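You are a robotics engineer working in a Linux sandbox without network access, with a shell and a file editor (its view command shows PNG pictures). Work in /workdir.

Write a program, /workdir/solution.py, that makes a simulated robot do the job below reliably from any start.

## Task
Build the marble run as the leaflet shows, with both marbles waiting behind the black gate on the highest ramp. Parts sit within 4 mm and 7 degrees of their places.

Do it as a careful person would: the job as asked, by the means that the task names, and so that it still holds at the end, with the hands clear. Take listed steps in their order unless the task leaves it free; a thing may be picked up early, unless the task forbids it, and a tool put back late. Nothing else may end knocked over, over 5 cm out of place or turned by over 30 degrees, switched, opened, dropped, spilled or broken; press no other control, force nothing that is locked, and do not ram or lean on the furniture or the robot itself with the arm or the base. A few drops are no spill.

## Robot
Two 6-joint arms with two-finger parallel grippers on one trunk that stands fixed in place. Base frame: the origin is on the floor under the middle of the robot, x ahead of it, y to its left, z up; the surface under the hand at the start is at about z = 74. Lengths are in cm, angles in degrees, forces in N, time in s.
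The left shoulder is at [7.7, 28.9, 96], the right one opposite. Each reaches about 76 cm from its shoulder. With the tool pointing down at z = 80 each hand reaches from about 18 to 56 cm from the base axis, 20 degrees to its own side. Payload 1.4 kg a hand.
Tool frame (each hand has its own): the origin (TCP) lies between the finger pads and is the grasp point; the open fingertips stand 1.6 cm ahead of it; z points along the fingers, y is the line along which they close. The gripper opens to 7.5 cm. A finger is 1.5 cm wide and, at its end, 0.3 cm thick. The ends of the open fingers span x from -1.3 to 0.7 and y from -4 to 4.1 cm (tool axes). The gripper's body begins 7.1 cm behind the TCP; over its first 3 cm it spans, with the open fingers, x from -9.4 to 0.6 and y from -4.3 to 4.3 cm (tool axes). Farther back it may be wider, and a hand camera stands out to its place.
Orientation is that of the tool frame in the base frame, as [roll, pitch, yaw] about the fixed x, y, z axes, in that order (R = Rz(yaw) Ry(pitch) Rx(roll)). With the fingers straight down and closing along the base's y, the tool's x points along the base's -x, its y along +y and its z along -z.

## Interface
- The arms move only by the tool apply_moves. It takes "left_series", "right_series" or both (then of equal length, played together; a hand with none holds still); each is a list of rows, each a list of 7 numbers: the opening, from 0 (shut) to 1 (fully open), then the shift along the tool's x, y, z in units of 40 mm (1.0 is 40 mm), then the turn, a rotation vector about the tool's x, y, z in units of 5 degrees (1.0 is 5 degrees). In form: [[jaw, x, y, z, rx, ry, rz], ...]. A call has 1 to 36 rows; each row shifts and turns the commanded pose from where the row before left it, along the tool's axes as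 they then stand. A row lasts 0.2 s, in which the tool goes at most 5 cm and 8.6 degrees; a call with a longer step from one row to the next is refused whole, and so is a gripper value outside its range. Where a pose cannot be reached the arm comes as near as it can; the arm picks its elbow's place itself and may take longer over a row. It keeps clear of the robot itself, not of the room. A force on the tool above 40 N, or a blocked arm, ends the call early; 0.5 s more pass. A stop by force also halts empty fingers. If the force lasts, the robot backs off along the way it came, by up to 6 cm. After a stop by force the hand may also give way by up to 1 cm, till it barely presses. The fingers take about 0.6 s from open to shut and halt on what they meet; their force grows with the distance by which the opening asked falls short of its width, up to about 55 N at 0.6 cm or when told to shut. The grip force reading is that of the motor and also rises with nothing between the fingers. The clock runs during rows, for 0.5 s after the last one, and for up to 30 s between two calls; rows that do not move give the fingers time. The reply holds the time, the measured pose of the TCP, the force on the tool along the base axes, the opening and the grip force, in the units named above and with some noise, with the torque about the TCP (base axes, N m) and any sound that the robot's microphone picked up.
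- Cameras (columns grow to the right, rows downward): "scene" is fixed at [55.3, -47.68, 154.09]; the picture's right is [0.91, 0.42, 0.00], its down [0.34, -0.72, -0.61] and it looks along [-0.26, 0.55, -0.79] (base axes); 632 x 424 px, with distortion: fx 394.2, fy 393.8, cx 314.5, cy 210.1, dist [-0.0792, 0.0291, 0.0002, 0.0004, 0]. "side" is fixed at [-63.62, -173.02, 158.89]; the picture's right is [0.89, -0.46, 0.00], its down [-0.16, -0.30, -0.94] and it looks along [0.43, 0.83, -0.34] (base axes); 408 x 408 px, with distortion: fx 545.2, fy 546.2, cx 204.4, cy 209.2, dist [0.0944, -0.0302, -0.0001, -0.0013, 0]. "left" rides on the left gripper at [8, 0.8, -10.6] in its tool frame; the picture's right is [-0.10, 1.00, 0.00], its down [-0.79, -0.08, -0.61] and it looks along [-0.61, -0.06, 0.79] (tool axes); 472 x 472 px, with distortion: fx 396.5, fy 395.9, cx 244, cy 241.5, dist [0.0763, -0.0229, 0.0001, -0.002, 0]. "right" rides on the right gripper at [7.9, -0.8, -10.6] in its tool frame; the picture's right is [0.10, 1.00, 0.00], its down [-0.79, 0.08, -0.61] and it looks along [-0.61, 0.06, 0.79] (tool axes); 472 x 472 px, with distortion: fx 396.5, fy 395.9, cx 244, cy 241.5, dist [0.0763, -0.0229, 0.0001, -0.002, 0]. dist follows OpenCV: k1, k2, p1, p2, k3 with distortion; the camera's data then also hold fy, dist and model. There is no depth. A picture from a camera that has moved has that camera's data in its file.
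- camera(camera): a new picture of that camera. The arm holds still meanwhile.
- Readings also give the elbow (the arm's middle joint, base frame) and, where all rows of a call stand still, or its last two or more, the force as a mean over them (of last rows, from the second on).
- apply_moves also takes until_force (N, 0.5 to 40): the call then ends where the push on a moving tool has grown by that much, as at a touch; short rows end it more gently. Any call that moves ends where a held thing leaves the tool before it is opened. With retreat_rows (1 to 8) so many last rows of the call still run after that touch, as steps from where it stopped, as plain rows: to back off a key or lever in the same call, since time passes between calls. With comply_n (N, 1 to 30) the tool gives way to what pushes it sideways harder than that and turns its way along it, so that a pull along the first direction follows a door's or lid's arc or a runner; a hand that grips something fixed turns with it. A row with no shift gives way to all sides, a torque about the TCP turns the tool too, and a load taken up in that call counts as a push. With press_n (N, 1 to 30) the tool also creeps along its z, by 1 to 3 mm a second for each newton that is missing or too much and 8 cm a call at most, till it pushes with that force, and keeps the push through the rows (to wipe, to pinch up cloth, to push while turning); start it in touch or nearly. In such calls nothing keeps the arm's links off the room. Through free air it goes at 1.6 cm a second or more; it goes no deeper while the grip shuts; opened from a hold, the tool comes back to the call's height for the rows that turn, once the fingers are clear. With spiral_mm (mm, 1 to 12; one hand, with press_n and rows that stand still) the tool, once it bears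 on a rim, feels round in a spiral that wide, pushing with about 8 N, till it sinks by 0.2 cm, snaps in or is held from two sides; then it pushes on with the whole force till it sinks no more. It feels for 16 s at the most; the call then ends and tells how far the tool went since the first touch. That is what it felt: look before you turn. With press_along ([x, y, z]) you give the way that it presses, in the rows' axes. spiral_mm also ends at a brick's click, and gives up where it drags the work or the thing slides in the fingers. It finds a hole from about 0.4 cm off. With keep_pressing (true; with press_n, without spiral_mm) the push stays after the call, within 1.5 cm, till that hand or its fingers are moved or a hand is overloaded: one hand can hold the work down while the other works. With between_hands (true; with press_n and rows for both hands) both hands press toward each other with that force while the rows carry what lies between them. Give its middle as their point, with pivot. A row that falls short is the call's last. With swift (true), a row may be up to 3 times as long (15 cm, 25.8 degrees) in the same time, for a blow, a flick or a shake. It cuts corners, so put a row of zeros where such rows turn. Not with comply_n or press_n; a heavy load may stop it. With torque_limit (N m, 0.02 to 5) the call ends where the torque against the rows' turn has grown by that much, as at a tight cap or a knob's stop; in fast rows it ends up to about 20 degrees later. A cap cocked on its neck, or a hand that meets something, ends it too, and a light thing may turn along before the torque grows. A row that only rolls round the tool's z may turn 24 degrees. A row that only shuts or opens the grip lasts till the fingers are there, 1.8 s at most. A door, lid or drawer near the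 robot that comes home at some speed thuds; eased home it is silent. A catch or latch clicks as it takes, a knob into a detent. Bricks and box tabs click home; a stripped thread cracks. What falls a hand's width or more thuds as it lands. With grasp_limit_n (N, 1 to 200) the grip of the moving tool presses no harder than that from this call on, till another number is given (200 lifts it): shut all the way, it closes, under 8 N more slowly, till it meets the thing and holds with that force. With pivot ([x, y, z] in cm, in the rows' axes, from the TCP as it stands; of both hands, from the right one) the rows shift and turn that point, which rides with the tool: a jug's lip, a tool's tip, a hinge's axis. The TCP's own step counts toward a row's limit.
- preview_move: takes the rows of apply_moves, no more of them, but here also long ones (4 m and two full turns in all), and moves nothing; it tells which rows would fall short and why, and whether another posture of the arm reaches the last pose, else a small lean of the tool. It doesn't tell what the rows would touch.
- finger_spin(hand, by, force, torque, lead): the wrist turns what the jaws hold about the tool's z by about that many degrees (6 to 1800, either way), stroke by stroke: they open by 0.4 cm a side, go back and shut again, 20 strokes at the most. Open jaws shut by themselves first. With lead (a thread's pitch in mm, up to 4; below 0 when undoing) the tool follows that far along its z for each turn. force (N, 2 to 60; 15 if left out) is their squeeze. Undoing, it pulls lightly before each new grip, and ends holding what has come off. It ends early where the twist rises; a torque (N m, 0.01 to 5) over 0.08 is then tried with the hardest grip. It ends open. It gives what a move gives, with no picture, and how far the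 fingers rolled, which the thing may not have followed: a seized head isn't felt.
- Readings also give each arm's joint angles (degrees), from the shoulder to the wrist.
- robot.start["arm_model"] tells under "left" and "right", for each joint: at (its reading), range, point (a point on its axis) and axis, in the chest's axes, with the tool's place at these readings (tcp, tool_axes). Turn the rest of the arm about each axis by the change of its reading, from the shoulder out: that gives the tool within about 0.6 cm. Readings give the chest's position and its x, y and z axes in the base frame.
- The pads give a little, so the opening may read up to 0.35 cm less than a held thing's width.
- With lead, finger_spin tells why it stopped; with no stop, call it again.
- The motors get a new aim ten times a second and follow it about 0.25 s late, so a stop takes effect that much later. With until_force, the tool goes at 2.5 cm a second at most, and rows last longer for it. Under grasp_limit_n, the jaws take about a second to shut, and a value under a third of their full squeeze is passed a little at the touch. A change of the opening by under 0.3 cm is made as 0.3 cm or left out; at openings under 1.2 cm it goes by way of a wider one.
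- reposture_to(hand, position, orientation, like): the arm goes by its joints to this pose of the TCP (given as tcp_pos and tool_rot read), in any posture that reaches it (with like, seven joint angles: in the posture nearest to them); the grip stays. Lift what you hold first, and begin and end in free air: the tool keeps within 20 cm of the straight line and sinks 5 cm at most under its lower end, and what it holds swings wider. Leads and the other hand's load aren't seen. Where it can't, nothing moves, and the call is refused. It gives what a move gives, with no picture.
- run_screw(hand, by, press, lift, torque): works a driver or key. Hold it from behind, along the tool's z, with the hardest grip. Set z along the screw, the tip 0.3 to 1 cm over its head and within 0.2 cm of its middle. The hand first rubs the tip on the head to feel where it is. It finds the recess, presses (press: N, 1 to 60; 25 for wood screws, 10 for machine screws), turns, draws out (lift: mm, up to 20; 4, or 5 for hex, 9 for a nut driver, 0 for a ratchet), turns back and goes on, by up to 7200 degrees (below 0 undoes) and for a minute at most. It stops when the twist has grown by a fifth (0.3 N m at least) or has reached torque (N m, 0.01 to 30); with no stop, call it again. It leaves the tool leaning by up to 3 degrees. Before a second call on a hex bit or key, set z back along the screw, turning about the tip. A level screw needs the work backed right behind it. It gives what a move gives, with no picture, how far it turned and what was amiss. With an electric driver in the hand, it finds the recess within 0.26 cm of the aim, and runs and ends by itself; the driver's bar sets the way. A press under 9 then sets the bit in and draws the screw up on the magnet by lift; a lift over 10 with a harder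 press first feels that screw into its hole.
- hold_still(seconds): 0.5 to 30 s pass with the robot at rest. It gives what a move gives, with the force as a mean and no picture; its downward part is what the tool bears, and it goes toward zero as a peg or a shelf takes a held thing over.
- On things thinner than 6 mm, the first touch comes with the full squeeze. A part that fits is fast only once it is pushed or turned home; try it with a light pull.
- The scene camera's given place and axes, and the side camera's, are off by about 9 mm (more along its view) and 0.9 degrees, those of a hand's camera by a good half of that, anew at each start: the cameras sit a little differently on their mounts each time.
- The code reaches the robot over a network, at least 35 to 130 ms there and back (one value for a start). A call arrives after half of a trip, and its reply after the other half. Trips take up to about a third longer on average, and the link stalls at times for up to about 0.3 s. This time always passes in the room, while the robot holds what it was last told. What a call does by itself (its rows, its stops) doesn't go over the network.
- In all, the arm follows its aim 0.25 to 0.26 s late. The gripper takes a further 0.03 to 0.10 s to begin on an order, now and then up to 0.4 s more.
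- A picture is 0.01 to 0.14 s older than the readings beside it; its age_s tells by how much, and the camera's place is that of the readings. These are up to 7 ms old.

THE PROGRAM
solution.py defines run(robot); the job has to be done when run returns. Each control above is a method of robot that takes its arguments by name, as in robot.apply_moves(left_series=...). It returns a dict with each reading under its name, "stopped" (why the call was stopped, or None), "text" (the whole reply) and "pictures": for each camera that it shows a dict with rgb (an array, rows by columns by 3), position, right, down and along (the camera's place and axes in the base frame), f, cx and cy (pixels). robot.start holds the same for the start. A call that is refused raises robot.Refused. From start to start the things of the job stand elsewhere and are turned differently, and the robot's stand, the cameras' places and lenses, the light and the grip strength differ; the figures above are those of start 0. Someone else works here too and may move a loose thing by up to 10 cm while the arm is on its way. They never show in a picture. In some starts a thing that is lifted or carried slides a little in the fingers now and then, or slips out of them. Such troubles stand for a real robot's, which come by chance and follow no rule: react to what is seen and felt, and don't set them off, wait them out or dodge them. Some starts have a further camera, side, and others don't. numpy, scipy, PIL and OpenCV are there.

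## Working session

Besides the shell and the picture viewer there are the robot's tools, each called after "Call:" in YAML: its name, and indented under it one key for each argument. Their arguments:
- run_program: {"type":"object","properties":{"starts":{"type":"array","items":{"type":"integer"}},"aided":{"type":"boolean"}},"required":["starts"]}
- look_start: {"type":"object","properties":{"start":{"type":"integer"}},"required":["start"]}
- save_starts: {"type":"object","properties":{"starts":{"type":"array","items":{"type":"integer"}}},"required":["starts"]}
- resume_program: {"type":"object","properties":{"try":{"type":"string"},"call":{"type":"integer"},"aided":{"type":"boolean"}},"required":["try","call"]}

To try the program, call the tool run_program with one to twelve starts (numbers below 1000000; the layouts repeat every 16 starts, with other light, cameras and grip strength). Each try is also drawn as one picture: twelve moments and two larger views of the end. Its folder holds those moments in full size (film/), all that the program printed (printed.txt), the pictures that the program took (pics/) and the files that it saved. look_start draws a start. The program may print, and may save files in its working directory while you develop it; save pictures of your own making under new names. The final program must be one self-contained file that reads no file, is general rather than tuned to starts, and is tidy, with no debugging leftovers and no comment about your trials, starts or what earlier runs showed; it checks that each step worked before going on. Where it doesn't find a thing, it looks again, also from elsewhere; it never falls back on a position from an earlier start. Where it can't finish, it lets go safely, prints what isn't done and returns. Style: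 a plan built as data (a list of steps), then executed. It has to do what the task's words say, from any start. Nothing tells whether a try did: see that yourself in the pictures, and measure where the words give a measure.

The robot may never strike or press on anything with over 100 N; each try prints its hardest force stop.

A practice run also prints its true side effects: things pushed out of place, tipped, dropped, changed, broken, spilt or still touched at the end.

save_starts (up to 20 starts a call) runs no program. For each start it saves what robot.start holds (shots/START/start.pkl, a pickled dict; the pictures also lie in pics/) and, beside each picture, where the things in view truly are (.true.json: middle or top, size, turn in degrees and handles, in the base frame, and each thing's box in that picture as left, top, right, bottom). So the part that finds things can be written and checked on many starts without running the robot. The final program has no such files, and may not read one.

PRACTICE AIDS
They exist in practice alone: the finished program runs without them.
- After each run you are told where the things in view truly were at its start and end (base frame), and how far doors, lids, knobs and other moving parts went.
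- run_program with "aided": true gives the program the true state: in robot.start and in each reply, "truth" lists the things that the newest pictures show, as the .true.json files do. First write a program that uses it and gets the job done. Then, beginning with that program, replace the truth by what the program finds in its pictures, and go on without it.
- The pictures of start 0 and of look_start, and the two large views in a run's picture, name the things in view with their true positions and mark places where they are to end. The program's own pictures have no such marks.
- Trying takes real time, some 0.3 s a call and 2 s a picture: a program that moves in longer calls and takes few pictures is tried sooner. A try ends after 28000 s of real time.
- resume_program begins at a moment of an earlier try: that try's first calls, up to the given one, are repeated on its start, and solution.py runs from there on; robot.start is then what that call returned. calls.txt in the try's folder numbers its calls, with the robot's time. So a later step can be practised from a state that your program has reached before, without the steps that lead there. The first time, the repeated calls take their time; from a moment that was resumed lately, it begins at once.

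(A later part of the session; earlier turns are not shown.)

```bash
cd /workdir; python3 -c "
import json,pickle,numpy as np
for s in range(16):
    d=pickle.load(open(f'shots/{s}/start.pkl','rb'))
    print('== start',s, list(d['pictures']), d['left_tcp_pos'],d['right_tcp_pos'],d['chest position'], d['pictures']['scene']['position'], d['pictures']['scene']['rgb'].shape, d['pictures']['left']['rgb'].shape, d['pictures']['left']['f'])
    th=json.load(open(f'shots/{s}/pics/000_scene.true.json'))['things']
    for t in th:
        print('   ',t['name'],t['centre'],t['size'],t['yaw'],t['tilt'],t['foot_top_z'], {k:v for k,v in t.items() if k not in ('name','centre','size','yaw','tilt','foot_top_z','box')})
"; python3 -c "
import numpy, scipy, cv2, PIL; print(numpy.__version__, scipy.__version__, cv2.__version__, PIL.__version__)
import importlib
for m in ['matplotlib','sklearn','torch','numba','skimage','mujoco']:
    try: importlib.import_module(m); print(m,'ok')
    except Exception as e: print(m,'no')
"; which gcc g++ cc
```

```text
== start 0 ['scene', 'right', 'left', 'side'] [31.79, 10.97, 96.32] [29.73, -15.02, 101.36] [-0.01, -0.0, 95.98] [ 55.3  -47.68 154.09] (424, 632, 3) (472, 472, 3) 396.5
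    marble run base [41.3, -2.3, 75.5] [20.0, 20.0, 3.0] -94.0 0 [74.0, 77.0] {}
    catch cup [31.9, -22.5, 76.3] [5.9, 5.9, 2.8] -93.0 0 [74.9, 77.7] {}
    red post [45.4, -22.8, 83.2] [2.0, 2.0, 16.6] -93.0 0 [74.9, 91.5] {}
    wooden ramp [24.0, 22.4, 78.4] [12.6, 3.8, 6.5] -71.0 0 [75.2, 81.7] {}
    yellow post [45.0, -30.3, 81.4] [2.0, 2.0, 13.0] -93.0 0 [74.9, 87.9] {}
    wooden ramp [30.1, 24.5, 78.4] [12.6, 3.8, 6.5] -71.0 0 [75.2, 81.7] {}
    green post [39.4, -22.4, 79.6] [2.0, 2.0, 9.4] -93.0 0 [74.9, 84.3] {}
    wooden ramp [36.1, 26.6, 78.4] [12.6, 3.8, 6.5] -71.0 0 [75.2, 81.7] {}
    blue post [35.7, -30.2, 77.8] [2.0, 2.0, 5.8] 119.0 0 [74.9, 80.7] {}
    wooden ramp [43.7, 23.7, 78.1] [12.6, 3.8, 6.5] -68.0 0 [74.9, 81.4] {}
    start gate [31.5, -30.5, 76.7] [0.4, 3.1, 3.7] -93.0 0 [74.9, 78.6] {}
    glass marble [21.9, -11.6, 75.2] [2.5, 2.5, 2.5] 93.0 0 [74.0, 76.5] {}
    glass marble [24.3, -28.1, 76.3] [2.5, 2.5, 2.5] -93.0 0 [75.0, 77.5] {}
    ramp board [32.3, 25.3, 75.6] [16.0, 27.0, 3.2] -71.0 0 [74.0, 77.2] {}
    post board [34.2, -26.2, 75.1] [16.0, 28.0, 2.3] -93.0 0 [74.0, 76.3] {}
    marble run leaflet [66.9, 4.3, 87.3] [42.0, 19.3, 26.5] -95.0 0 [74.0, 100.5] {}
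== start 1 ['scene', 'right', 'left', 'side'] [35.0, 18.39, 96.42] [26.93, -44.98, 96.08] [0.01, -0.01, 95.99] [ 72.82  41.58 165.72] (424, 632, 3) (472, 472, 3) 396.5
    marble run base [38.0, 2.0, 75.5] [20.0, 20.0, 3.0] 46.0 0 [74.0, 77.0] {}
    catch cup [35.7, -20.8, 76.3] [5.9, 5.9, 2.8] -91.0 0 [74.9, 77.7] {}
    red post [49.2, -20.6, 83.2] [2.0, 2.0, 16.6] -91.0 0 [74.9, 91.5] {}
    wooden ramp [32.4, 27.8, 78.4] [12.6, 3.8, 6.5] -90.0 0 [75.2, 81.7] {}
    yellow post [49.0, -28.1, 81.4] [2.0, 2.0, 13.0] -91.0 0 [74.9, 87.9] {}
    wooden ramp [38.8, 27.8, 78.4] [12.6, 3.8, 6.5] -90.0 0 [75.2, 81.7] {}
    green post [43.2, -20.5, 79.6] [2.0, 2.0, 9.4] -91.0 0 [74.9, 84.3] {}
    wooden ramp [45.2, 27.8, 78.4] [12.6, 3.8, 6.5] -90.0 0 [75.2, 81.7] {}
    blue post [43.0, -28.0, 77.8] [2.0, 2.0, 5.8] -91.0 0 [74.9, 80.7] {}
    wooden ramp [51.6, 27.8, 78.4] [12.6, 3.8, 6.5] -90.0 0 [75.2, 81.7] {}
    start gate [35.5, -28.8, 76.7] [0.4, 3.1, 3.7] -91.0 0 [74.9, 78.6] {}
    glass marble [27.6, -16.6, 76.1] [2.5, 2.5, 2.5] 42.0 0 [74.9, 77.4] {}
    glass marble [28.2, -26.7, 76.3] [2.5, 2.5, 2.5] -91.0 0 [75.0, 77.5] {}
    ramp board [41.2, 27.8, 75.6] [16.0, 27.0, 3.2] -90.0 0 [74.0, 77.2] {}
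    post board [38.1, -24.4, 75.1] [16.0, 28.0, 2.3] -91.0 0 [74.0, 76.3] {}
    marble run leaflet [72.4, 7.3, 87.3] [42.0, 19.3, 26.5] -105.0 0 [74.0, 100.5] {}
== start 2 ['scene', 'right', 'left', 'side'] [30.73, 12.62, 99.64] [27.33, -44.77, 100.16] [0.01, 0.0, 96.0] [ 76.86 -75.22 183.82] (424, 632, 3) (472, 472, 3) 396.5
    marble run base [44.0, 4.0, 75.5] [20.0, 20.0, 3.0] 153.0 0 [74.0, 77.0] {}
    catch cup [41.0, -21.9, 76.3] [5.9, 5.9, 2.8] -90.0 0 [74.9, 77.7] {}
    red post [54.5, -21.4, 83.2] [2.0, 2.0, 16.6] -90.0 0 [74.9, 91.5] {}
    wooden ramp [34.5, 29.4, 78.4] [12.6, 3.8, 6.5] -93.0 0 [75.2, 81.7] {}
    yellow post [54.6, -28.9, 81.4] [2.0, 2.0, 13.0] -90.0 0 [74.9, 87.9] {}
    wooden ramp [40.8, 29.1, 78.4] [12.6, 3.8, 6.5] -93.0 0 [75.2, 81.7] {}
    green post [48.5, -21.4, 79.6] [2.0, 2.0, 9.4] -90.0 0 [74.9, 84.3] {}
    wooden ramp [47.2, 28.7, 78.4] [12.6, 3.8, 6.5] -93.0 0 [75.2, 81.7] {}
    blue post [48.6, -28.9, 77.8] [2.0, 2.0, 5.8] -90.0 0 [74.9, 80.7] {}
    wooden ramp [53.6, 28.4, 78.4] [12.6, 3.8, 6.5] -93.0 0 [75.2, 81.7] {}
    start gate [41.1, -29.9, 76.7] [0.4, 3.1, 3.7] -90.0 0 [74.9, 78.6] {}
    glass marble [29.3, -14.4, 75.2] [2.5, 2.5, 2.5] 56.0 0 [74.0, 76.5] {}
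    glass marble [33.8, -27.9, 76.3] [2.5, 2.5, 2.5] -90.0 0 [75.0, 77.5] {}
    ramp board [43.2, 29.0, 75.6] [16.0, 27.0, 3.2] -93.0 0 [74.0, 77.2] {}
    post board [43.6, -25.4, 75.1] [16.0, 28.0, 2.3] -90.0 0 [74.0, 76.3] {}
== start 3 ['scene', 'right', 'left', 'side'] [29.75, 14.72, 96.36] [27.67, -44.67, 98.32] [0.01, 0.0, 96.0] [ 44.34 -58.93 167.16] (424, 632, 3) (472, 472, 3) 396.5
    marble run base [55.9, 5.6, 75.5] [20.0, 20.0, 3.0] 66.0 0 [74.0, 77.0] {}
    catch cup [46.4, -21.9, 76.3] [5.9, 5.9, 2.8] -89.0 0 [74.9, 77.7] {}
    red post [59.9, -21.2, 83.2] [2.0, 2.0, 16.6] -89.0 0 [74.9, 91.5] {}
    wooden ramp [38.3, 30.0, 78.4] [12.6, 3.8, 6.5] -88.0 0 [75.2, 81.7] {}
    yellow post [60.0, -28.7, 81.4] [2.0, 2.0, 13.0] -89.0 0 [74.9, 87.9] {}
    wooden ramp [44.7, 30.3, 78.4] [12.6, 3.8, 6.5] -88.0 0 [75.2, 81.7] {}
    green post [53.9, -21.3, 79.6] [2.0, 2.0, 9.4] -89.0 0 [74.9, 84.3] {}
    wooden ramp [51.1, 30.5, 78.4] [12.6, 3.8, 6.5] -88.0 0 [75.2, 81.7] {}
    blue post [54.0, -28.8, 77.8] [2.0, 2.0, 5.8] -89.0 0 [74.9, 80.7] {}
    wooden ramp [57.5, 30.8, 78.4] [12.6, 3.8, 6.5] -88.0 0 [75.2, 81.7] {}
    start gate [46.5, -29.9, 76.7] [0.4, 3.1, 3.7] -89.0 0 [74.9, 78.6] {}
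    glass marble [44.4, -14.0, 75.2] [2.5, 2.5, 2.5] -144.0 0 [74.0, 76.5] {}
    glass marble [39.2, -28.0, 76.3] [2.5, 2.5, 2.5] -89.0 0 [75.0, 77.5] {}
    ramp board [47.1, 30.4, 75.6] [16.0, 27.0, 3.2] -88.0 0 [74.0, 77.2] {}
    post board [49.0, -25.4, 75.1] [16.0, 28.0, 2.3] -89.0 0 [74.0, 76.3] {}
== start 4 ['scene', 'right', 'left', 'side'] [26.49, 5.76, 96.7] [35.17, -23.8, 96.41] [0.01, -0.0, 96.0] [ 72.11 -67.05 139.02] (424, 632, 3) (472, 472, 3) 396.5
    marble run base [42.1, -7.0, 75.5] [20.0, 20.0, 3.0] -71.0 0 [74.0, 77.0] {}
    catch cup [36.4, -31.7, 76.3] [5.9, 5.9, 2.8] 124.0 0 [74.9, 77.7] {}
    red post [48.8, -32.4, 83.2] [2.0, 2.0, 16.6] -91.0 0 [74.9, 91.5] {}
    wooden ramp [32.2, 23.0, 78.4] [12.6, 3.8, 6.5] -101.0 0 [75.2, 81.7] {}
    yellow post [48.7, -39.9, 81.4] [2.0, 2.0, 13.0] -91.0 0 [74.9, 87.9] {}
    wooden ramp [38.5, 21.7, 78.4] [12.6, 3.8, 6.5] -101.0 0 [75.2, 81.7] {}
    green post [42.8, -32.3, 79.6] [2.0, 2.0, 9.4] -91.0 0 [74.9, 84.3] {}
    wooden ramp [44.6, 15.8, 78.1] [12.6, 3.8, 6.5] -96.0 0 [74.9, 81.4] {}
    blue post [42.7, -39.8, 77.8] [2.0, 2.0, 5.8] -91.0 0 [74.9, 80.7] {}
    wooden ramp [51.1, 19.3, 78.4] [12.6, 3.8, 6.5] -101.0 0 [75.2, 81.7] {}
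    start gate [35.1, -40.6, 76.7] [0.4, 3.1, 3.7] -91.0 0 [74.9, 78.6] {}
    glass marble [28.0, -31.5, 76.3] [2.5, 2.5, 2.5] -91.0 0 [75.0, 77.5] {}
    glass marble [27.9, -38.5, 76.3] [2.5, 2.5, 2.5] -91.0 0 [75.0, 77.5] {}
    post board [37.7, -36.2, 75.1] [16.0, 28.0, 2.3] -91.0 0 [74.0, 76.3] {}
    ramp board [40.9, 21.3, 75.6] [16.0, 27.0, 3.2] -101.0 0 [74.0, 77.2] {}
    marble run leaflet [72.3, -13.2, 87.3] [42.0, 19.3, 26.5] -77.0 0 [74.0, 100.5] {}
== start 5 ['scene', 'right', 'left', 'side'] [24.89, 10.81, 101.88] [26.6, -6.88, 96.34] [0.02, 0.0, 95.99] [ 63.42 -51.96 146.99] (424, 632, 3) (472, 472, 3) 396.5
    marble run base [34.1, 2.8, 75.5] [20.0, 20.0, 3.0] 60.0 0 [74.0, 77.0] {}
    catch cup [32.3, -20.5, 76.3] [5.9, 5.9, 2.8] -102.0 0 [74.9, 77.7] {}
    red post [45.6, -22.9, 83.2] [2.0, 2.0, 16.6] -102.0 0 [74.9, 91.5] {}
    wooden ramp [24.5, 27.6, 78.4] [12.6, 3.8, 6.5] -83.0 0 [75.2, 81.7] {}
    yellow post [44.0, -30.2, 81.4] [2.0, 2.0, 13.0] -102.0 0 [74.9, 87.9] {}
    wooden ramp [30.9, 28.4, 78.4] [12.6, 3.8, 6.5] -83.0 0 [75.2, 81.7] {}
    green post [39.8, -21.6, 79.6] [2.0, 2.0, 9.4] -102.0 0 [74.9, 84.3] {}
    wooden ramp [37.2, 29.2, 78.4] [12.6, 3.8, 6.5] -83.0 0 [75.2, 81.7] {}
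    blue post [38.6, -25.4, 77.8] [2.0, 2.0, 5.8] -14.0 0 [74.9, 80.7] {}
    wooden ramp [43.6, 30.0, 78.4] [12.6, 3.8, 6.5] -83.0 0 [75.2, 81.7] {}
    start gate [30.6, -28.3, 76.7] [0.4, 3.1, 3.7] -102.0 0 [74.9, 78.6] {}
    glass marble [25.4, -17.9, 76.3] [2.5, 2.5, 2.5] -102.0 0 [75.0, 77.5] {}
    glass marble [23.9, -24.7, 76.3] [2.5, 2.5, 2.5] -102.0 0 [75.0, 77.5] {}
    post board [34.0, -24.4, 75.1] [16.0, 28.0, 2.3] -102.0 0 [74.0, 76.3] {}
    ramp board [33.2, 28.7, 75.6] [16.0, 27.0, 3.2] -83.0 0 [74.0, 77.2] {}
== start 6 ['scene', 'right', 'left', 'side'] [26.02, 7.93, 99.73] [23.83, -49.12, 96.29] [0.02, 0.01, 96.0] [ 63.52 -79.69 145.47] (424, 632, 3) (472, 472, 3) 396.5
    marble run base [41.9, -6.1, 75.5] [20.0, 20.0, 3.0] -143.0 0 [74.0, 77.0] {}
    catch cup [42.0, -31.5, 76.3] [5.9, 5.9, 2.8] -90.0 0 [74.9, 77.7] {}
    red post [55.5, -31.0, 83.2] [2.0, 2.0, 16.6] -90.0 0 [74.9, 91.5] {}
    wooden ramp [36.4, 21.5, 78.4] [12.6, 3.8, 6.5] -90.0 0 [75.2, 81.7] {}
    yellow post [55.5, -38.5, 81.4] [2.0, 2.0, 13.0] -90.0 0 [74.9, 87.9] {}
    wooden ramp [42.8, 21.5, 78.4] [12.6, 3.8, 6.5] -90.0 0 [75.2, 81.7] {}
    green post [49.5, -31.0, 79.6] [2.0, 2.0, 9.4] -90.0 0 [74.9, 84.3] {}
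    wooden ramp [49.2, 21.4, 78.4] [12.6, 3.8, 6.5] -90.0 0 [75.2, 81.7] {}
    blue post [49.5, -38.5, 77.8] [2.0, 2.0, 5.8] -90.0 0 [74.9, 80.7] {}
    wooden ramp [55.6, 21.4, 78.4] [12.6, 3.8, 6.5] -90.0 0 [75.2, 81.7] {}
    start gate [42.0, -39.5, 76.7] [0.4, 3.1, 3.7] -90.0 0 [74.9, 78.6] {}
    glass marble [32.3, -23.6, 75.2] [2.5, 2.5, 2.5] 131.0 0 [74.0, 76.5] {}
    glass marble [36.1, -35.7, 76.1] [2.5, 2.5, 2.5] -37.0 0 [74.9, 77.4] {}
    post board [44.5, -35.0, 75.1] [16.0, 28.0, 2.3] -90.0 0 [74.0, 76.3] {}
    ramp board [45.2, 21.5, 75.6] [16.0, 27.0, 3.2] -90.0 0 [74.0, 77.2] {}
== start 7 ['scene', 'right', 'left', 'side'] [26.58, 6.52, 96.4] [33.47, -25.24, 101.56] [0.02, -0.01, 96.0] [ 16.24 -73.26 147.41] (424, 632, 3) (472, 472, 3) 396.5
    marble run base [37.7, -8.2, 75.5] [20.0, 20.0, 3.0] -23.0 0 [74.0, 77.0] {}
    catch cup [31.3, -30.5, 76.3] [5.9, 5.9, 2.8] -3.0 0 [74.9, 77.7] {}
    red post [43.6, -28.9, 83.2] [2.0, 2.0, 16.6] -77.0 0 [74.9, 91.5] {}
    wooden ramp [22.5, 18.3, 78.4] [12.6, 3.8, 6.5] -92.0 0 [75.2, 81.7] {}
    yellow post [45.3, -36.2, 81.4] [2.0, 2.0, 13.0] -77.0 0 [74.9, 87.9] {}
    wooden ramp [28.9, 18.1, 78.4] [12.6, 3.8, 6.5] -92.0 0 [75.2, 81.7] {}
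    green post [37.7, -30.2, 79.6] [2.0, 2.0, 9.4] -77.0 0 [74.9, 84.3] {}
    wooden ramp [35.3, 17.9, 78.4] [12.6, 3.8, 6.5] -92.0 0 [75.2, 81.7] {}
    blue post [39.5, -37.5, 77.8] [2.0, 2.0, 5.8] -77.0 0 [74.9, 80.7] {}
    wooden ramp [41.7, 17.6, 78.4] [12.6, 3.8, 6.5] -92.0 0 [75.2, 81.7] {}
    start gate [32.4, -40.3, 76.7] [0.4, 3.1, 3.7] -77.0 0 [74.9, 78.6] {}
    glass marble [23.2, -33.2, 76.3] [2.5, 2.5, 2.5] -77.0 0 [75.0, 77.5] {}
    glass marble [26.8, -40.0, 76.1] [2.5, 2.5, 2.5] -37.0 0 [74.9, 77.4] {}
    ramp board [31.3, 18.0, 75.6] [16.0, 27.0, 3.2] -92.0 0 [74.0, 77.2] {}
    post board [33.8, -35.3, 75.1] [16.0, 28.0, 2.3] -77.0 0 [74.0, 76.3] {}
    marble run leaflet [68.3, -11.7, 87.3] [42.0, 19.3, 26.5] -90.0 0 [74.0, 100.5] {}
== start 8 ['scene', 'right', 'left', 'side'] [28.01, 18.16, 101.42] [27.46, -44.35, 96.1] [0.01, 0.01, 96.0] [ 52.68 -60.41 157.45] (424, 632, 3) (472, 472, 3) 396.5
    marble run base [41.9, 6.5, 75.5] [20.0, 20.0, 3.0] 164.0 0 [74.0, 77.0] {}
    catch cup [42.0, -21.5, 76.3] [5.9, 5.9, 2.8] -90.0 0 [74.9, 77.7] {}
    red post [55.5, -21.0, 83.2] [2.0, 2.0, 16.6] -90.0 0 [74.9, 91.5] {}
    wooden ramp [34.4, 29.2, 78.4] [12.6, 3.8, 6.5] -91.0 0 [75.2, 81.7] {}
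    yellow post [55.5, -28.5, 81.4] [2.0, 2.0, 13.0] -90.0 0 [74.9, 87.9] {}
    wooden ramp [40.8, 29.2, 78.4] [12.6, 3.8, 6.5] -91.0 0 [75.2, 81.7] {}
    green post [49.5, -21.0, 79.6] [2.0, 2.0, 9.4] -90.0 0 [74.9, 84.3] {}
    wooden ramp [47.2, 29.1, 78.4] [12.6, 3.8, 6.5] -91.0 0 [75.2, 81.7] {}
    blue post [46.3, -30.8, 77.8] [2.0, 2.0, 5.8] 119.0 0 [74.9, 80.7] {}
    wooden ramp [53.6, 29.0, 78.4] [12.6, 3.8, 6.5] -91.0 0 [75.2, 81.7] {}
    start gate [42.0, -29.5, 76.7] [0.4, 3.1, 3.7] -90.0 0 [74.9, 78.6] {}
    glass marble [35.4, -11.7, 75.2] [2.5, 2.5, 2.5] 10.0 0 [74.0, 76.5] {}
    glass marble [34.7, -27.5, 76.3] [2.5, 2.5, 2.5] -90.0 0 [75.0, 77.5] {}
    ramp board [43.2, 29.1, 75.6] [16.0, 27.0, 3.2] -91.0 0 [74.0, 77.2] {}
    post board [44.5, -25.0, 75.1] [16.0, 28.0, 2.3] -90.0 0 [74.0, 76.3] {}
== start 9 ['scene', 'right', 'left', 'side'] [29.85, 15.25, 96.36] [26.58, -6.86, 96.36] [0.01, -0.0, 96.0] [ 56.78 -54.31 147.88] (424, 632, 3) (472, 472, 3) 396.5
    marble run base [36.2, 4.3, 75.5] [20.0, 20.0, 3.0] -38.0 0 [74.0, 77.0] {}
    catch cup [31.8, -21.7, 76.3] [5.9, 5.9, 2.8] -100.0 0 [74.9, 77.7] {}
    red post [45.2, -23.5, 83.2] [2.0, 2.0, 16.6] -100.0 0 [74.9, 91.5] {}
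    wooden ramp [26.4, 30.3, 78.4] [12.6, 3.8, 6.5] -87.0 0 [75.2, 81.7] {}
    yellow post [43.9, -30.9, 81.4] [2.0, 2.0, 13.0] -100.0 0 [74.9, 87.9] {}
    wooden ramp [32.7, 30.6, 78.4] [12.6, 3.8, 6.5] -87.0 0 [75.2, 81.7] {}
    green post [39.3, -22.5, 79.6] [2.0, 2.0, 9.4] -100.0 0 [74.9, 84.3] {}
    wooden ramp [39.1, 30.9, 78.4] [12.6, 3.8, 6.5] -87.0 0 [75.2, 81.7] {}
    blue post [37.0, -26.4, 77.8] [2.0, 2.0, 5.8] 15.0 0 [74.9, 80.7] {}
    wooden ramp [45.5, 31.2, 78.4] [12.6, 3.8, 6.5] -87.0 0 [75.2, 81.7] {}
    start gate [30.4, -29.6, 76.7] [0.4, 3.1, 3.7] -100.0 0 [74.9, 78.6] {}
    glass marble [25.5, -17.4, 76.1] [2.5, 2.5, 2.5] -2.0 0 [74.9, 77.4] {}
    glass marble [23.5, -26.3, 76.3] [2.5, 2.5, 2.5] -100.0 0 [75.0, 77.5] {}
    ramp board [35.1, 30.7, 75.6] [16.0, 27.0, 3.2] -87.0 0 [74.0, 77.2] {}
    post board [33.6, -25.6, 75.1] [16.0, 28.0, 2.3] -100.0 0 [74.0, 76.3] {}
    marble run leaflet [70.1, 1.3, 87.3] [42.0, 19.3, 26.5] -78.0 0 [74.0, 100.5] {}
== start 10 ['scene', 'right', 'left', 'side'] [25.66, 8.67, 102.14] [36.35, -27.63, 96.38] [-0.01, 0.0, 95.99] [ 65.31  41.86 159.78] (424, 632, 3) (472, 472, 3) 396.5
    marble run base [36.5, -6.6, 75.5] [20.0, 20.0, 3.0] 151.0 0 [74.0, 77.0] {}
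    catch cup [33.0, -29.3, 76.3] [5.9, 5.9, 2.8] 46.0 0 [74.9, 77.7] {}
    red post [45.5, -31.0, 83.2] [2.0, 2.0, 16.6] -90.0 0 [74.9, 91.5] {}
    wooden ramp [27.2, 22.1, 78.4] [12.6, 3.8, 6.5] -94.0 0 [75.2, 81.7] {}
    yellow post [45.5, -38.5, 81.4] [2.0, 2.0, 13.0] -90.0 0 [74.9, 87.9] {}
    wooden ramp [33.5, 21.6, 78.4] [12.6, 3.8, 6.5] -94.0 0 [75.2, 81.7] {}
    green post [39.5, -31.0, 79.6] [2.0, 2.0, 9.4] -90.0 0 [74.9, 84.3] {}
    wooden ramp [39.9, 21.2, 78.4] [12.6, 3.8, 6.5] -94.0 0 [75.2, 81.7] {}
    blue post [36.4, -40.7, 77.8] [2.0, 2.0, 5.8] -149.0 0 [74.9, 80.7] {}
    wooden ramp [46.3, 20.7, 78.4] [12.6, 3.8, 6.5] -94.0 0 [75.2, 81.7] {}
    start gate [32.0, -39.5, 76.7] [0.4, 3.1, 3.7] -90.0 0 [74.9, 78.6] {}
    glass marble [25.0, -23.2, 75.2] [2.5, 2.5, 2.5] -8.0 0 [74.0, 76.5] {}
    glass marble [22.7, -35.7, 76.1] [2.5, 2.5, 2.5] 11.0 0 [74.9, 77.4] {}
    post board [34.5, -35.0, 75.1] [16.0, 28.0, 2.3] -90.0 0 [74.0, 76.3] {}
    ramp board [35.9, 21.5, 75.6] [16.0, 27.0, 3.2] -94.0 0 [74.0, 77.2] {}
    marble run leaflet [68.2, -8.1, 87.3] [42.0, 19.3, 26.5] -101.0 0 [74.0, 100.5] {}
== start 11 ['scene', 'right', 'left', 'side'] [32.04, 8.91, 96.51] [34.91, -18.76, 96.4] [-0.02, 0.0, 96.01] [-26.95 -81.77 162.27] (424, 632, 3) (472, 472, 3) 396.5
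    marble run base [42.7, -5.1, 75.5] [20.0, 20.0, 3.0] -109.0 0 [74.0, 77.0] {}
    catch cup [35.7, -30.5, 76.3] [5.9, 5.9, 2.8] -92.0 0 [74.9, 77.7] {}
    red post [49.2, -30.6, 83.2] [2.0, 2.0, 16.6] -92.0 0 [74.9, 91.5] {}
    wooden ramp [27.4, 20.4, 78.4] [12.6, 3.8, 6.5] -99.0 0 [75.2, 81.7] {}
    yellow post [48.8, -38.1, 81.4] [2.0, 2.0, 13.0] -92.0 0 [74.9, 87.9] {}
    wooden ramp [33.8, 19.5, 78.4] [12.6, 3.8, 6.5] -99.0 0 [75.2, 81.7] {}
    green post [43.2, -30.3, 79.6] [2.0, 2.0, 9.4] -92.0 0 [74.9, 84.3] {}
    wooden ramp [40.1, 18.5, 78.4] [12.6, 3.8, 6.5] -99.0 0 [75.2, 81.7] {}
    blue post [42.2, -34.4, 77.8] [2.0, 2.0, 5.8] 161.0 0 [74.9, 80.7] {}
    wooden ramp [46.4, 17.5, 78.4] [12.6, 3.8, 6.5] -99.0 0 [75.2, 81.7] {}
    start gate [35.3, -38.5, 76.7] [0.4, 3.1, 3.7] -92.0 0 [74.9, 78.6] {}
    glass marble [25.9, -19.7, 75.2] [2.5, 2.5, 2.5] -76.0 0 [74.0, 76.5] {}
    glass marble [28.1, -36.2, 76.3] [2.5, 2.5, 2.5] -92.0 0 [75.0, 77.5] {}
    ramp board [36.1, 19.1, 75.6] [16.0, 27.0, 3.2] -99.0 0 [74.0, 77.2] {}
    post board [38.0, -34.1, 75.1] [16.0, 28.0, 2.3] -92.0 0 [74.0, 76.3] {}
    marble run leaflet [70.4, -11.5, 87.3] [42.0, 19.3, 26.5] -86.0 0 [74.0, 100.5] {}
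== start 12 ['scene', 'right', 'left', 'side'] [31.62, 10.03, 96.5] [29.8, -14.98, 96.37] [-0.0, 0.0, 95.99] [  9.84 -70.43 136.65] (424, 632, 3) (472, 472, 3) 396.5
    marble run base [36.3, -6.2, 75.5] [20.0, 20.0, 3.0] -168.0 0 [74.0, 77.0] {}
    catch cup [32.6, -25.5, 76.3] [5.9, 5.9, 2.8] -96.0 0 [74.9, 77.7] {}
    red post [46.1, -26.4, 83.2] [2.0, 2.0, 16.6] -96.0 0 [74.9, 91.5] {}
    wooden ramp [24.5, 16.9, 78.4] [12.6, 3.8, 6.5] -68.0 0 [75.2, 81.7] {}
    yellow post [45.3, -33.8, 81.4] [2.0, 2.0, 13.0] -96.0 0 [74.9, 87.9] {}
    wooden ramp [30.5, 19.3, 78.4] [12.6, 3.8, 6.5] -68.0 0 [75.2, 81.7] {}
    green post [40.1, -25.8, 79.6] [2.0, 2.0, 9.4] -96.0 0 [74.9, 84.3] {}
    wooden ramp [36.4, 21.7, 78.4] [12.6, 3.8, 6.5] -68.0 0 [75.2, 81.7] {}
    blue post [39.4, -33.2, 77.8] [2.0, 2.0, 5.8] -96.0 0 [74.9, 80.7] {}
    wooden ramp [41.0, 25.2, 78.1] [12.6, 3.8, 6.5] 111.0 0 [74.9, 81.4] {}
    start gate [31.8, -33.5, 76.7] [0.4, 3.1, 3.7] -96.0 0 [74.9, 78.6] {}
    glass marble [17.2, -13.4, 75.2] [2.5, 2.5, 2.5] -176.0 0 [74.0, 76.5] {}
    glass marble [24.7, -30.7, 76.3] [2.5, 2.5, 2.5] -96.0 0 [75.0, 77.5] {}
    ramp board [32.7, 20.2, 75.6] [16.0, 27.0, 3.2] -68.0 0 [74.0, 77.2] {}
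    post board [34.7, -29.2, 75.1] [16.0, 28.0, 2.3] -96.0 0 [74.0, 76.3] {}
    marble run leaflet [68.0, -6.0, 87.3] [42.0, 19.3, 26.5] -73.0 0 [74.0, 100.5] {}
== start 13 ['scene', 'right', 'left', 'side'] [31.97, 10.07, 96.36] [34.48, -19.08, 96.34] [0.0, 0.01, 96.01] [  5.12 -67.99 138.99] (424, 632, 3) (472, 472, 3) 396.5
    marble run base [39.9, -3.1, 75.5] [20.0, 20.0, 3.0] -92.0 0 [74.0, 77.0] {}
    catch cup [36.0, -32.4, 76.3] [5.9, 5.9, 2.8] -90.0 0 [74.9, 77.7] {}
    red post [49.5, -31.9, 83.2] [2.0, 2.0, 16.6] -90.0 0 [74.9, 91.5] {}
    wooden ramp [28.9, 21.3, 78.4] [12.6, 3.8, 6.5] -93.0 0 [75.2, 81.7] {}
    yellow post [49.6, -39.4, 81.4] [2.0, 2.0, 13.0] -90.0 0 [74.9, 87.9] {}
    wooden ramp [35.3, 21.1, 78.4] [12.6, 3.8, 6.5] -93.0 0 [75.2, 81.7] {}
    green post [43.5, -31.9, 79.6] [2.0, 2.0, 9.4] -90.0 0 [74.9, 84.3] {}
    wooden ramp [41.7, 20.8, 78.4] [12.6, 3.8, 6.5] -93.0 0 [75.2, 81.7] {}
    blue post [43.6, -39.4, 77.8] [2.0, 2.0, 5.8] -90.0 0 [74.9, 80.7] {}
    wooden ramp [49.6, 24.1, 78.1] [12.6, 3.8, 6.5] 73.0 0 [74.9, 81.4] {}
    start gate [36.1, -40.4, 76.7] [0.4, 3.1, 3.7] -90.0 0 [74.9, 78.6] {}
    glass marble [28.3, -19.3, 75.2] [2.5, 2.5, 2.5] -36.0 0 [74.0, 76.5] {}
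    glass marble [28.8, -38.5, 76.3] [2.5, 2.5, 2.5] -90.0 0 [75.0, 77.5] {}
    ramp board [37.7, 21.0, 75.6] [16.0, 27.0, 3.2] -93.0 0 [74.0, 77.2] {}
    post board [38.6, -35.9, 75.1] [16.0, 28.0, 2.3] -90.0 0 [74.0, 76.3] {}
    marble run leaflet [73.2, -8.7, 87.3] [42.0, 19.3, 26.5] -78.0 0 [74.0, 100.5] {}
== start 14 ['scene', 'right', 'left', 'side'] [33.83, 20.44, 96.39] [29.28, -42.1, 99.16] [0.0, -0.01, 95.98] [ 45.67 -61.25 162.9 ] (424, 632, 3) (472, 472, 3) 396.5
    marble run base [47.4, 8.7, 75.5] [20.0, 20.0, 3.0] -37.0 0 [74.0, 77.0] {}
    catch cup [41.8, -15.8, 76.3] [5.9, 5.9, 2.8] -101.0 0 [74.9, 77.7] {}
    red post [55.1, -17.8, 83.2] [2.0, 2.0, 16.6] -101.0 0 [74.9, 91.5] {}
    wooden ramp [35.9, 35.4, 78.4] [12.6, 3.8, 6.5] -85.0 0 [75.2, 81.7] {}
    yellow post [53.7, -25.2, 81.4] [2.0, 2.0, 13.0] -101.0 0 [74.9, 87.9] {}
    wooden ramp [42.3, 36.0, 78.4] [12.6, 3.8, 6.5] -85.0 0 [75.2, 81.7] {}
    green post [49.3, -16.7, 79.6] [2.0, 2.0, 9.4] -101.0 0 [74.9, 84.3] {}
    wooden ramp [48.6, 36.6, 78.4] [12.6, 3.8, 6.5] -85.0 0 [75.2, 81.7] {}
    blue post [47.8, -24.0, 77.8] [2.0, 2.0, 5.8] -101.0 0 [74.9, 80.7] {}
    wooden ramp [66.3, 40.2, 75.5] [12.6, 3.8, 6.5] -87.0 156 [71.0, 80.0] {}
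    start gate [40.3, -23.6, 76.7] [0.4, 3.1, 3.7] -101.0 0 [74.9, 78.6] {}
    glass marble [36.7, -10.8, 76.1] [2.5, 2.5, 2.5] -38.0 0 [74.9, 77.4] {}
    glass marble [34.6, -22.5, 76.1] [2.5, 2.5, 2.5] 53.0 0 [74.9, 77.4] {}
    ramp board [44.6, 36.2, 75.6] [16.0, 27.0, 3.2] -85.0 0 [74.0, 77.2] {}
    post board [43.6, -19.7, 75.1] [16.0, 28.0, 2.3] -101.0 0 [74.0, 76.3] {}
== start 15 ['scene', 'right', 'left', 'side'] [31.8, 11.32, 96.38] [24.75, -48.01, 96.07] [0.01, -0.02, 96.0] [ 58.08 -74.29 144.83] (424, 632, 3) (472, 472, 3) 396.5
    marble run base [46.5, -4.5, 75.5] [20.0, 20.0, 3.0] -81.0 0 [74.0, 77.0] {}
    catch cup [42.0, -28.5, 76.3] [5.9, 5.9, 2.8] 104.0 0 [74.9, 77.7] {}
    red post [56.3, -27.6, 83.2] [2.0, 2.0, 16.6] -92.0 0 [74.9, 91.5] {}
    wooden ramp [33.8, 20.8, 78.4] [12.6, 3.8, 6.5] -77.0 0 [75.2, 81.7] {}
    yellow post [56.1, -35.1, 81.4] [2.0, 2.0, 13.0] -92.0 0 [74.9, 87.9] {}
    wooden ramp [40.1, 22.2, 78.4] [12.6, 3.8, 6.5] -77.0 0 [75.2, 81.7] {}
    green post [50.3, -27.4, 79.6] [2.0, 2.0, 9.4] -92.0 0 [74.9, 84.3] {}
    wooden ramp [46.3, 23.6, 78.4] [12.6, 3.8, 6.5] -77.0 0 [75.2, 81.7] {}
    blue post [50.1, -34.9, 77.8] [2.0, 2.0, 5.8] -92.0 0 [74.9, 80.7] {}
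    wooden ramp [52.6, 25.0, 78.4] [12.6, 3.8, 6.5] -77.0 0 [75.2, 81.7] {}
    start gate [42.5, -35.6, 76.7] [0.4, 3.1, 3.7] -92.0 0 [74.9, 78.6] {}
    glass marble [45.6, -20.1, 75.2] [2.5, 2.5, 2.5] 151.0 0 [74.0, 76.5] {}
    glass marble [35.3, -33.4, 76.3] [2.5, 2.5, 2.5] -92.0 0 [75.0, 77.5] {}
    ramp board [42.4, 22.7, 75.6] [16.0, 27.0, 3.2] -77.0 0 [74.0, 77.2] {}
    post board [45.2, -31.2, 75.1] [16.0, 28.0, 2.3] -92.0 0 [74.0, 76.3] {}
    marble run leaflet [72.1, 2.1, 87.3] [42.0, 19.3, 26.5] -88.0 0 [74.0, 100.5] {}
2.3.5 1.16.1 4.12.0 12.3.0
matplotlib no
sklearn no
torch no
numba no
skimage no
mujoco okwhich: no gcc in (/usr/local/sbin:/usr/local/bin:/usr/sbin:/usr/bin:/sbin:/bin)
which: no g++ in (/usr/local/sbin:/usr/local/bin:/usr/sbin:/usr/bin:/sbin:/bin)
which: no cc in (/usr/local/sbin:/usr/local/bin:/usr/sbin:/usr/bin:/sbin:/bin)
```

```bash
cd /workdir; mkdir -p tmp; python3 -c "
from PIL import Image
ims=[Image.open(f'shots/{s}/pics/000_scene.png') for s in range(16)]
print([i.size for i in ims])
for k in range(4):
    W=Image.new('RGB',(1400,1000))
    for j in range(4):
        W.paste(ims[k*4+j],((j%2)*700,(j//2)*500))
    W.save(f'tmp/sc{k}.png')
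"
```

```text
[(632, 424), (632, 424), (632, 424), (632, 424), (632, 424), (632, 424), (632, 424), (632, 424), (632, 424), (632, 424), (632, 424), (632, 424), (632, 424), (632, 424), (632, 424), (632, 424)]
```

View /workdir/tmp/sc0.png

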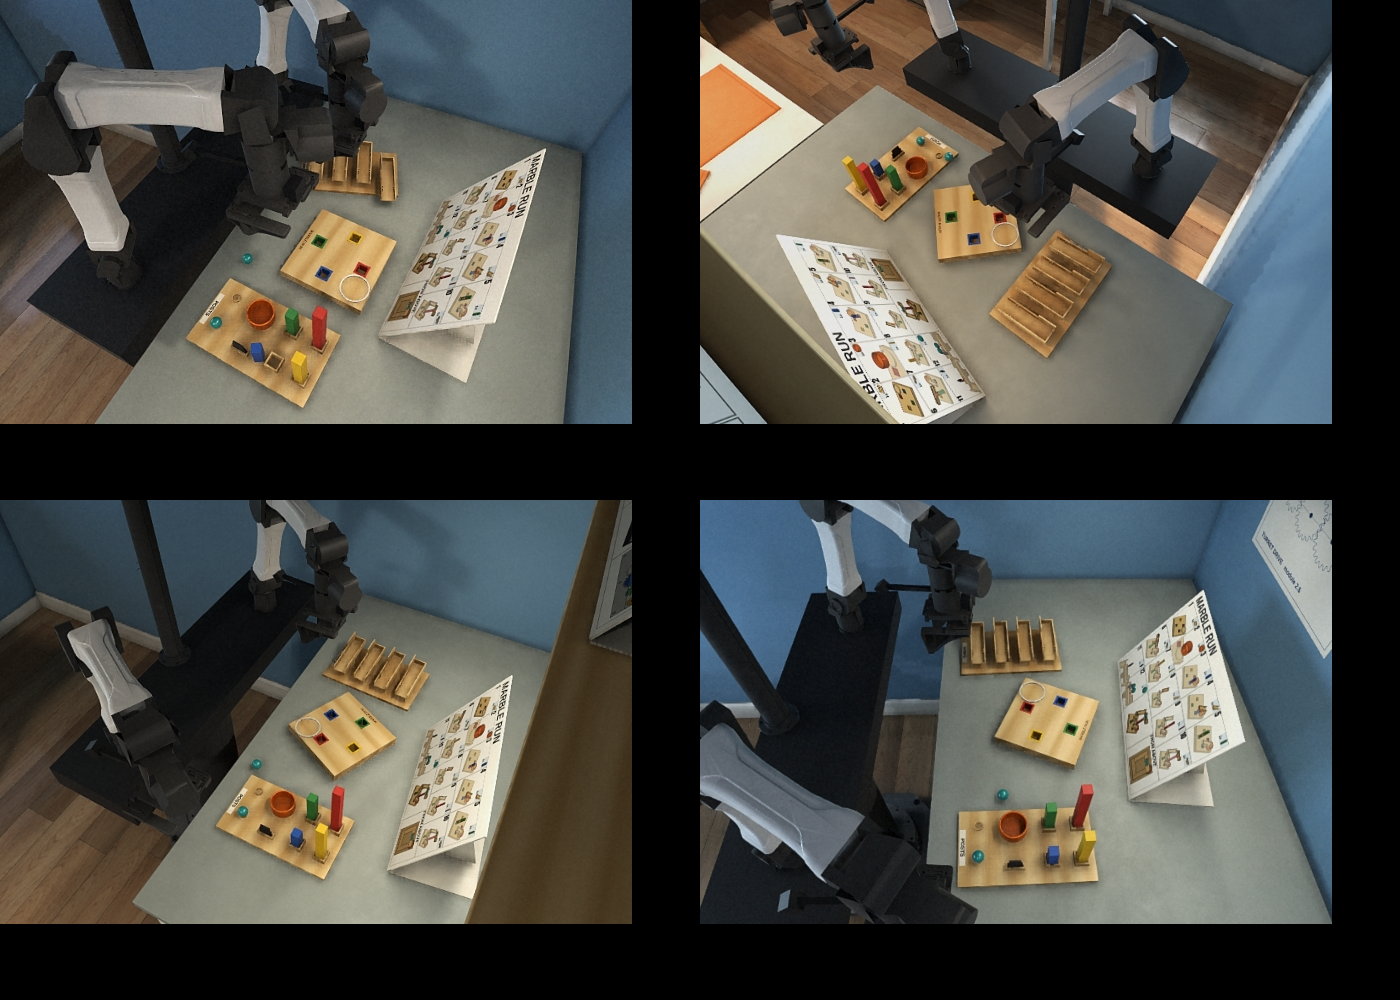

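View /workdir/tmp/sc1.png

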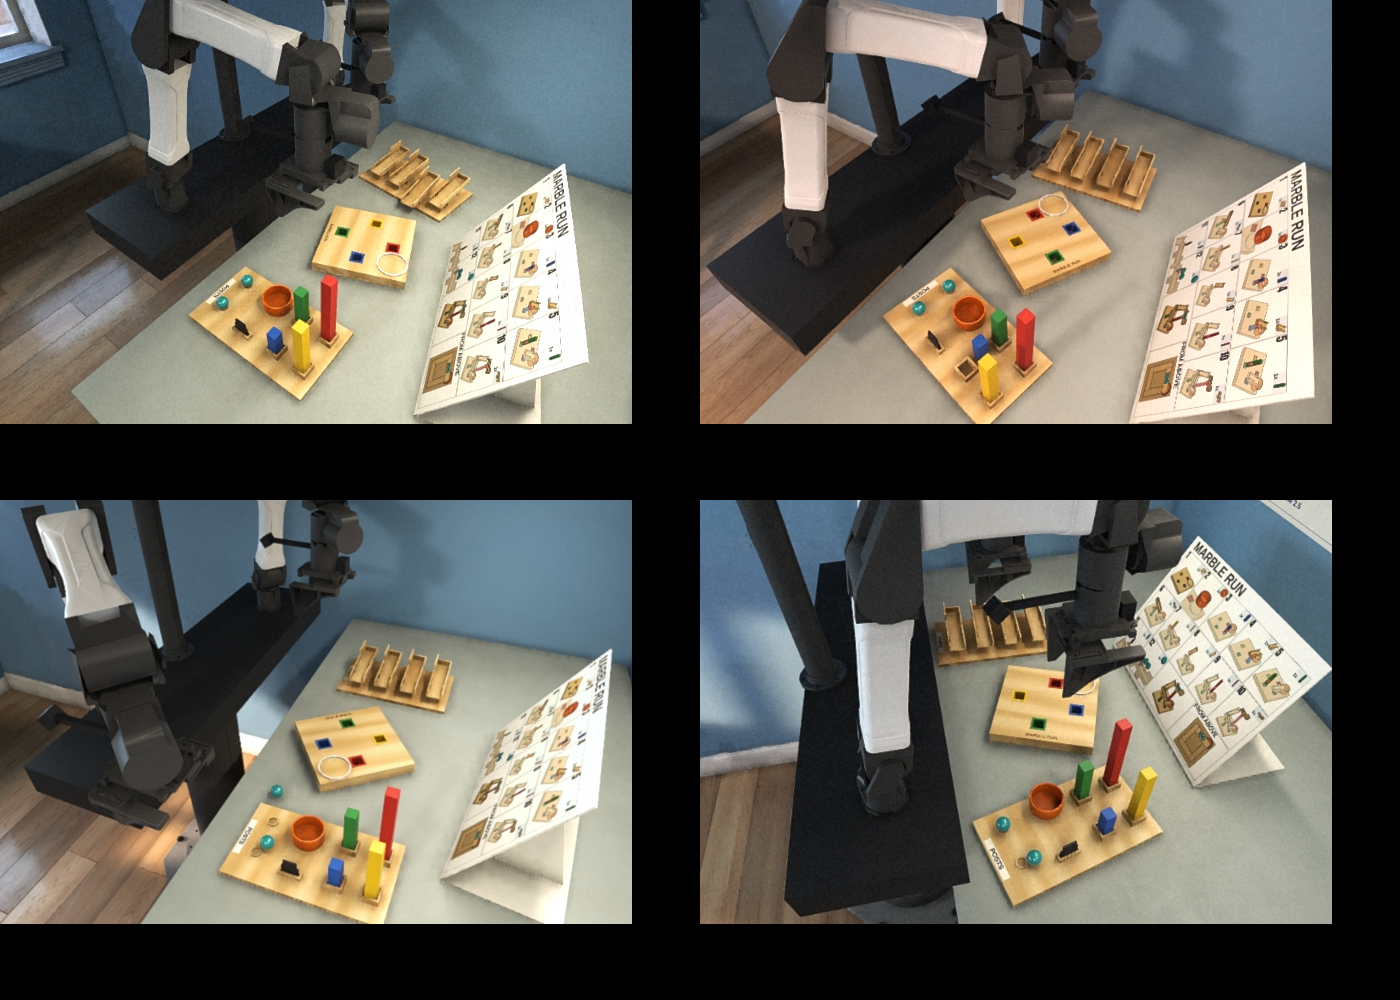

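View /workdir/tmp/sc2.png

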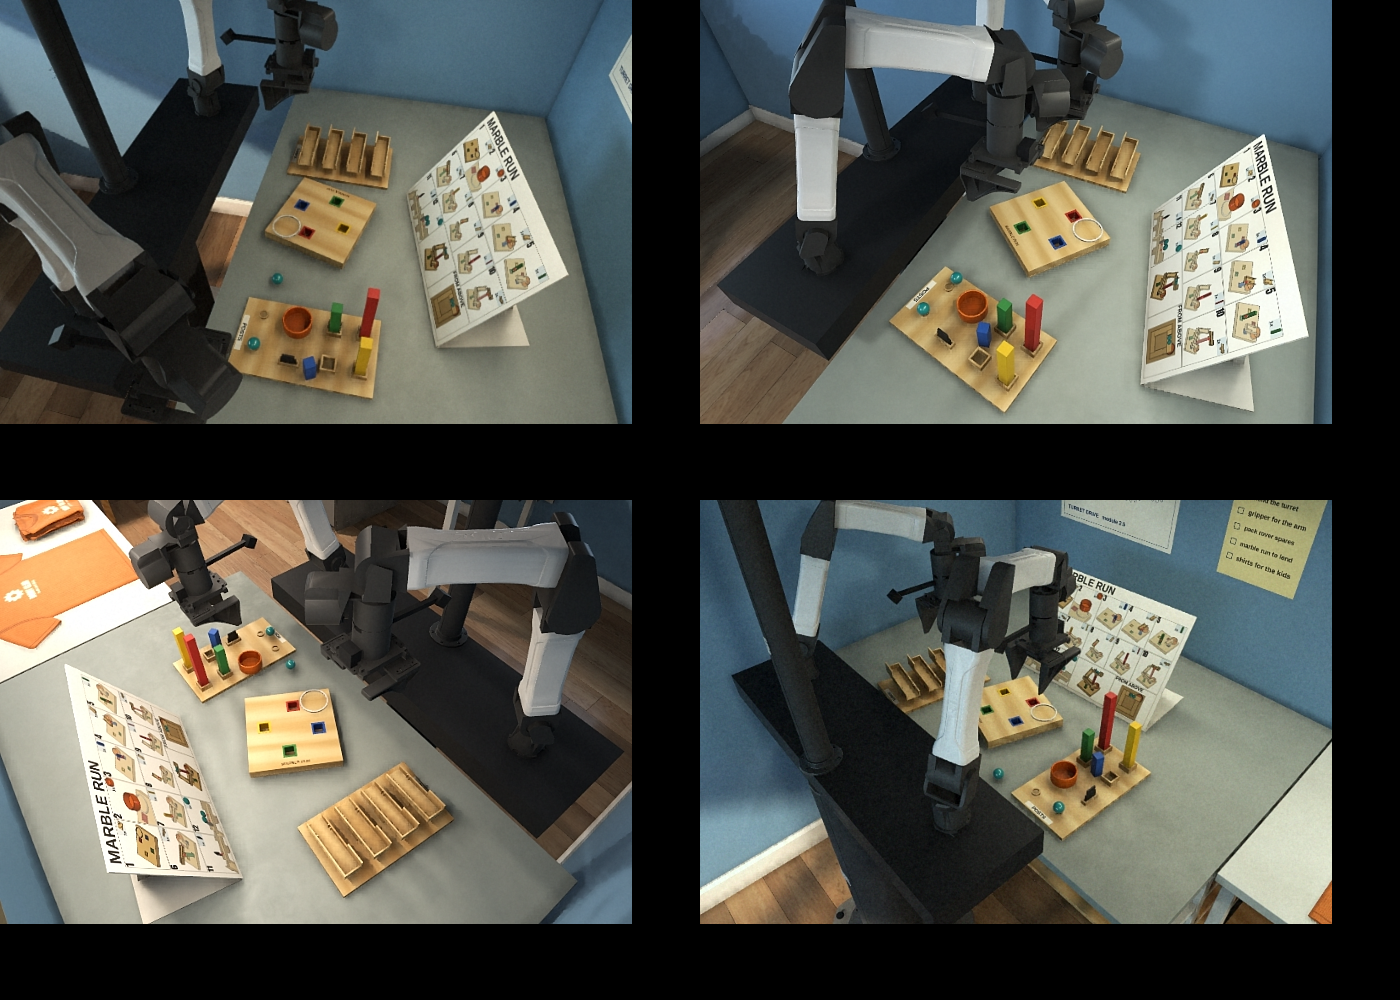

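View /workdir/tmp/sc3.png

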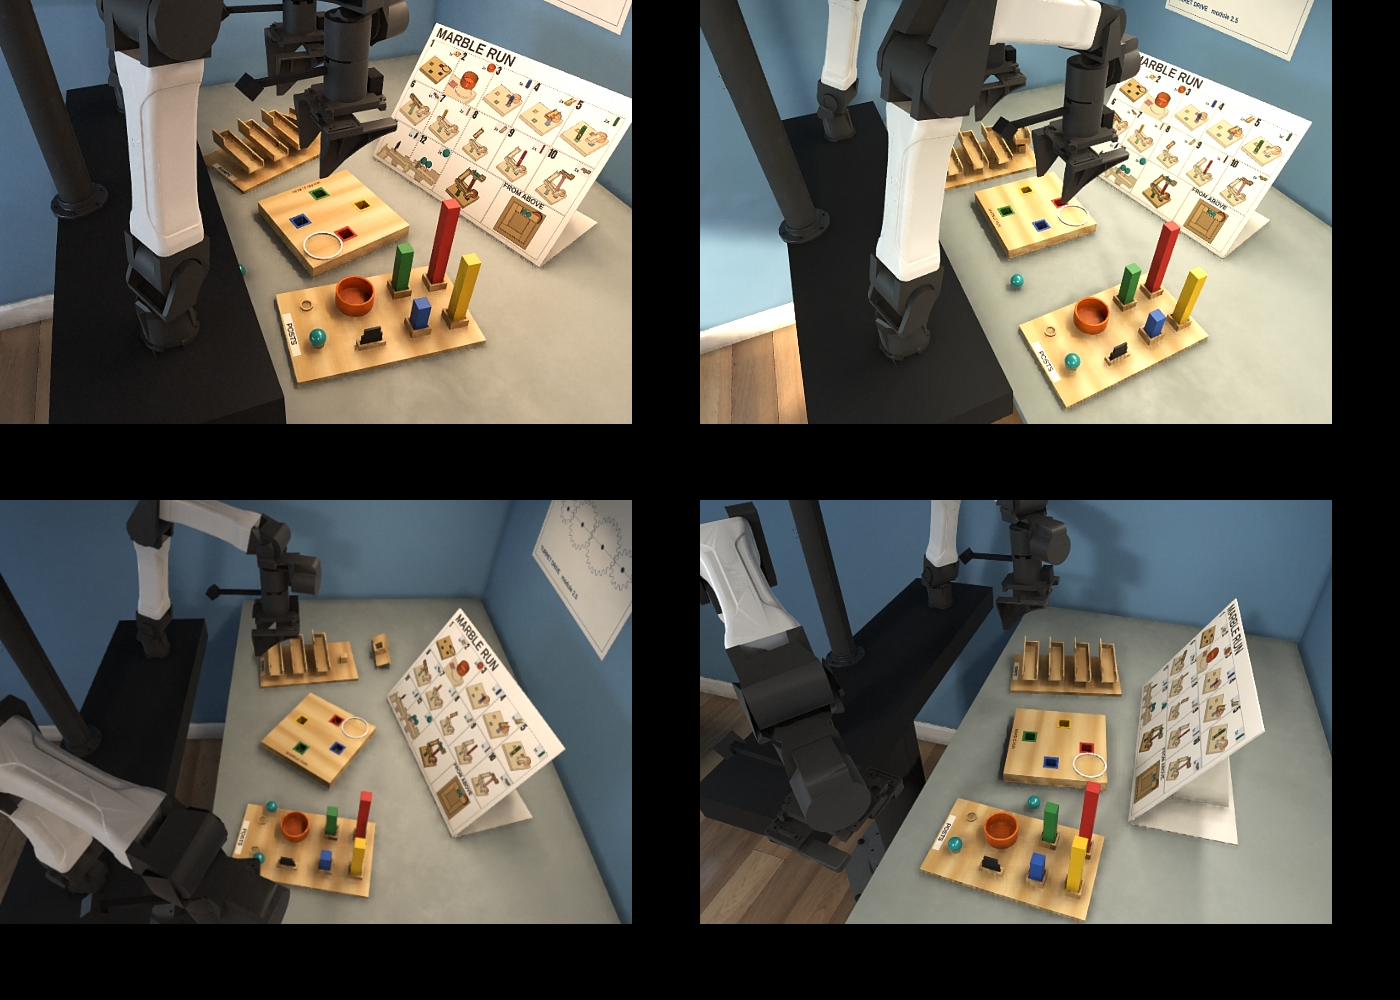

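Call:
look_start:
  start: 1

```text
t: 0.0
left_tcp_pos: [35.0, 18.39, 96.42]
left_tool_rot: [-179.9, 0.3, 179.5]
left_wrist_force: [0.0, -0.7, -1.2]
left_wrist_torque: [0.02, -0.02, -0.02]
left_grip_width: 7.49
left_grasp_force: 0.1
left_joint angles: [19.2, 17.7, 0.0, 87.5, 74.4, 90.0, 18.7]
left_elbow: [15.5, 26.69, 121.1]
right_tcp_pos: [26.93, -44.98, 96.08]
right_tool_rot: [179.6, -1.2, 179.3]
right_wrist_force: [-0.1, 0.9, -1.1]
right_wrist_torque: [0.03, 0.03, 0.01]
right_grip_width: 7.49
right_grasp_force: 0.0
right_joint angles: [-30.5, 6.3, 0.0, 102.6, 72.5, 90.3, -29.8]
right_elbow: [10.21, -32.49, 122.21]
chest position: [0.01, -0.01, 95.99]
chest axes: [[1.0, 0.0, 0.0], [0.0, 1.0, 0.0], [0.0, 0.0, 1.0]]
pictures: runs/002_start1/pics/000_scene.png, runs/002_start1/pics/000_right.png, runs/002_start1/pics/000_left.png, runs/002_start1/pics/000_side.png
```

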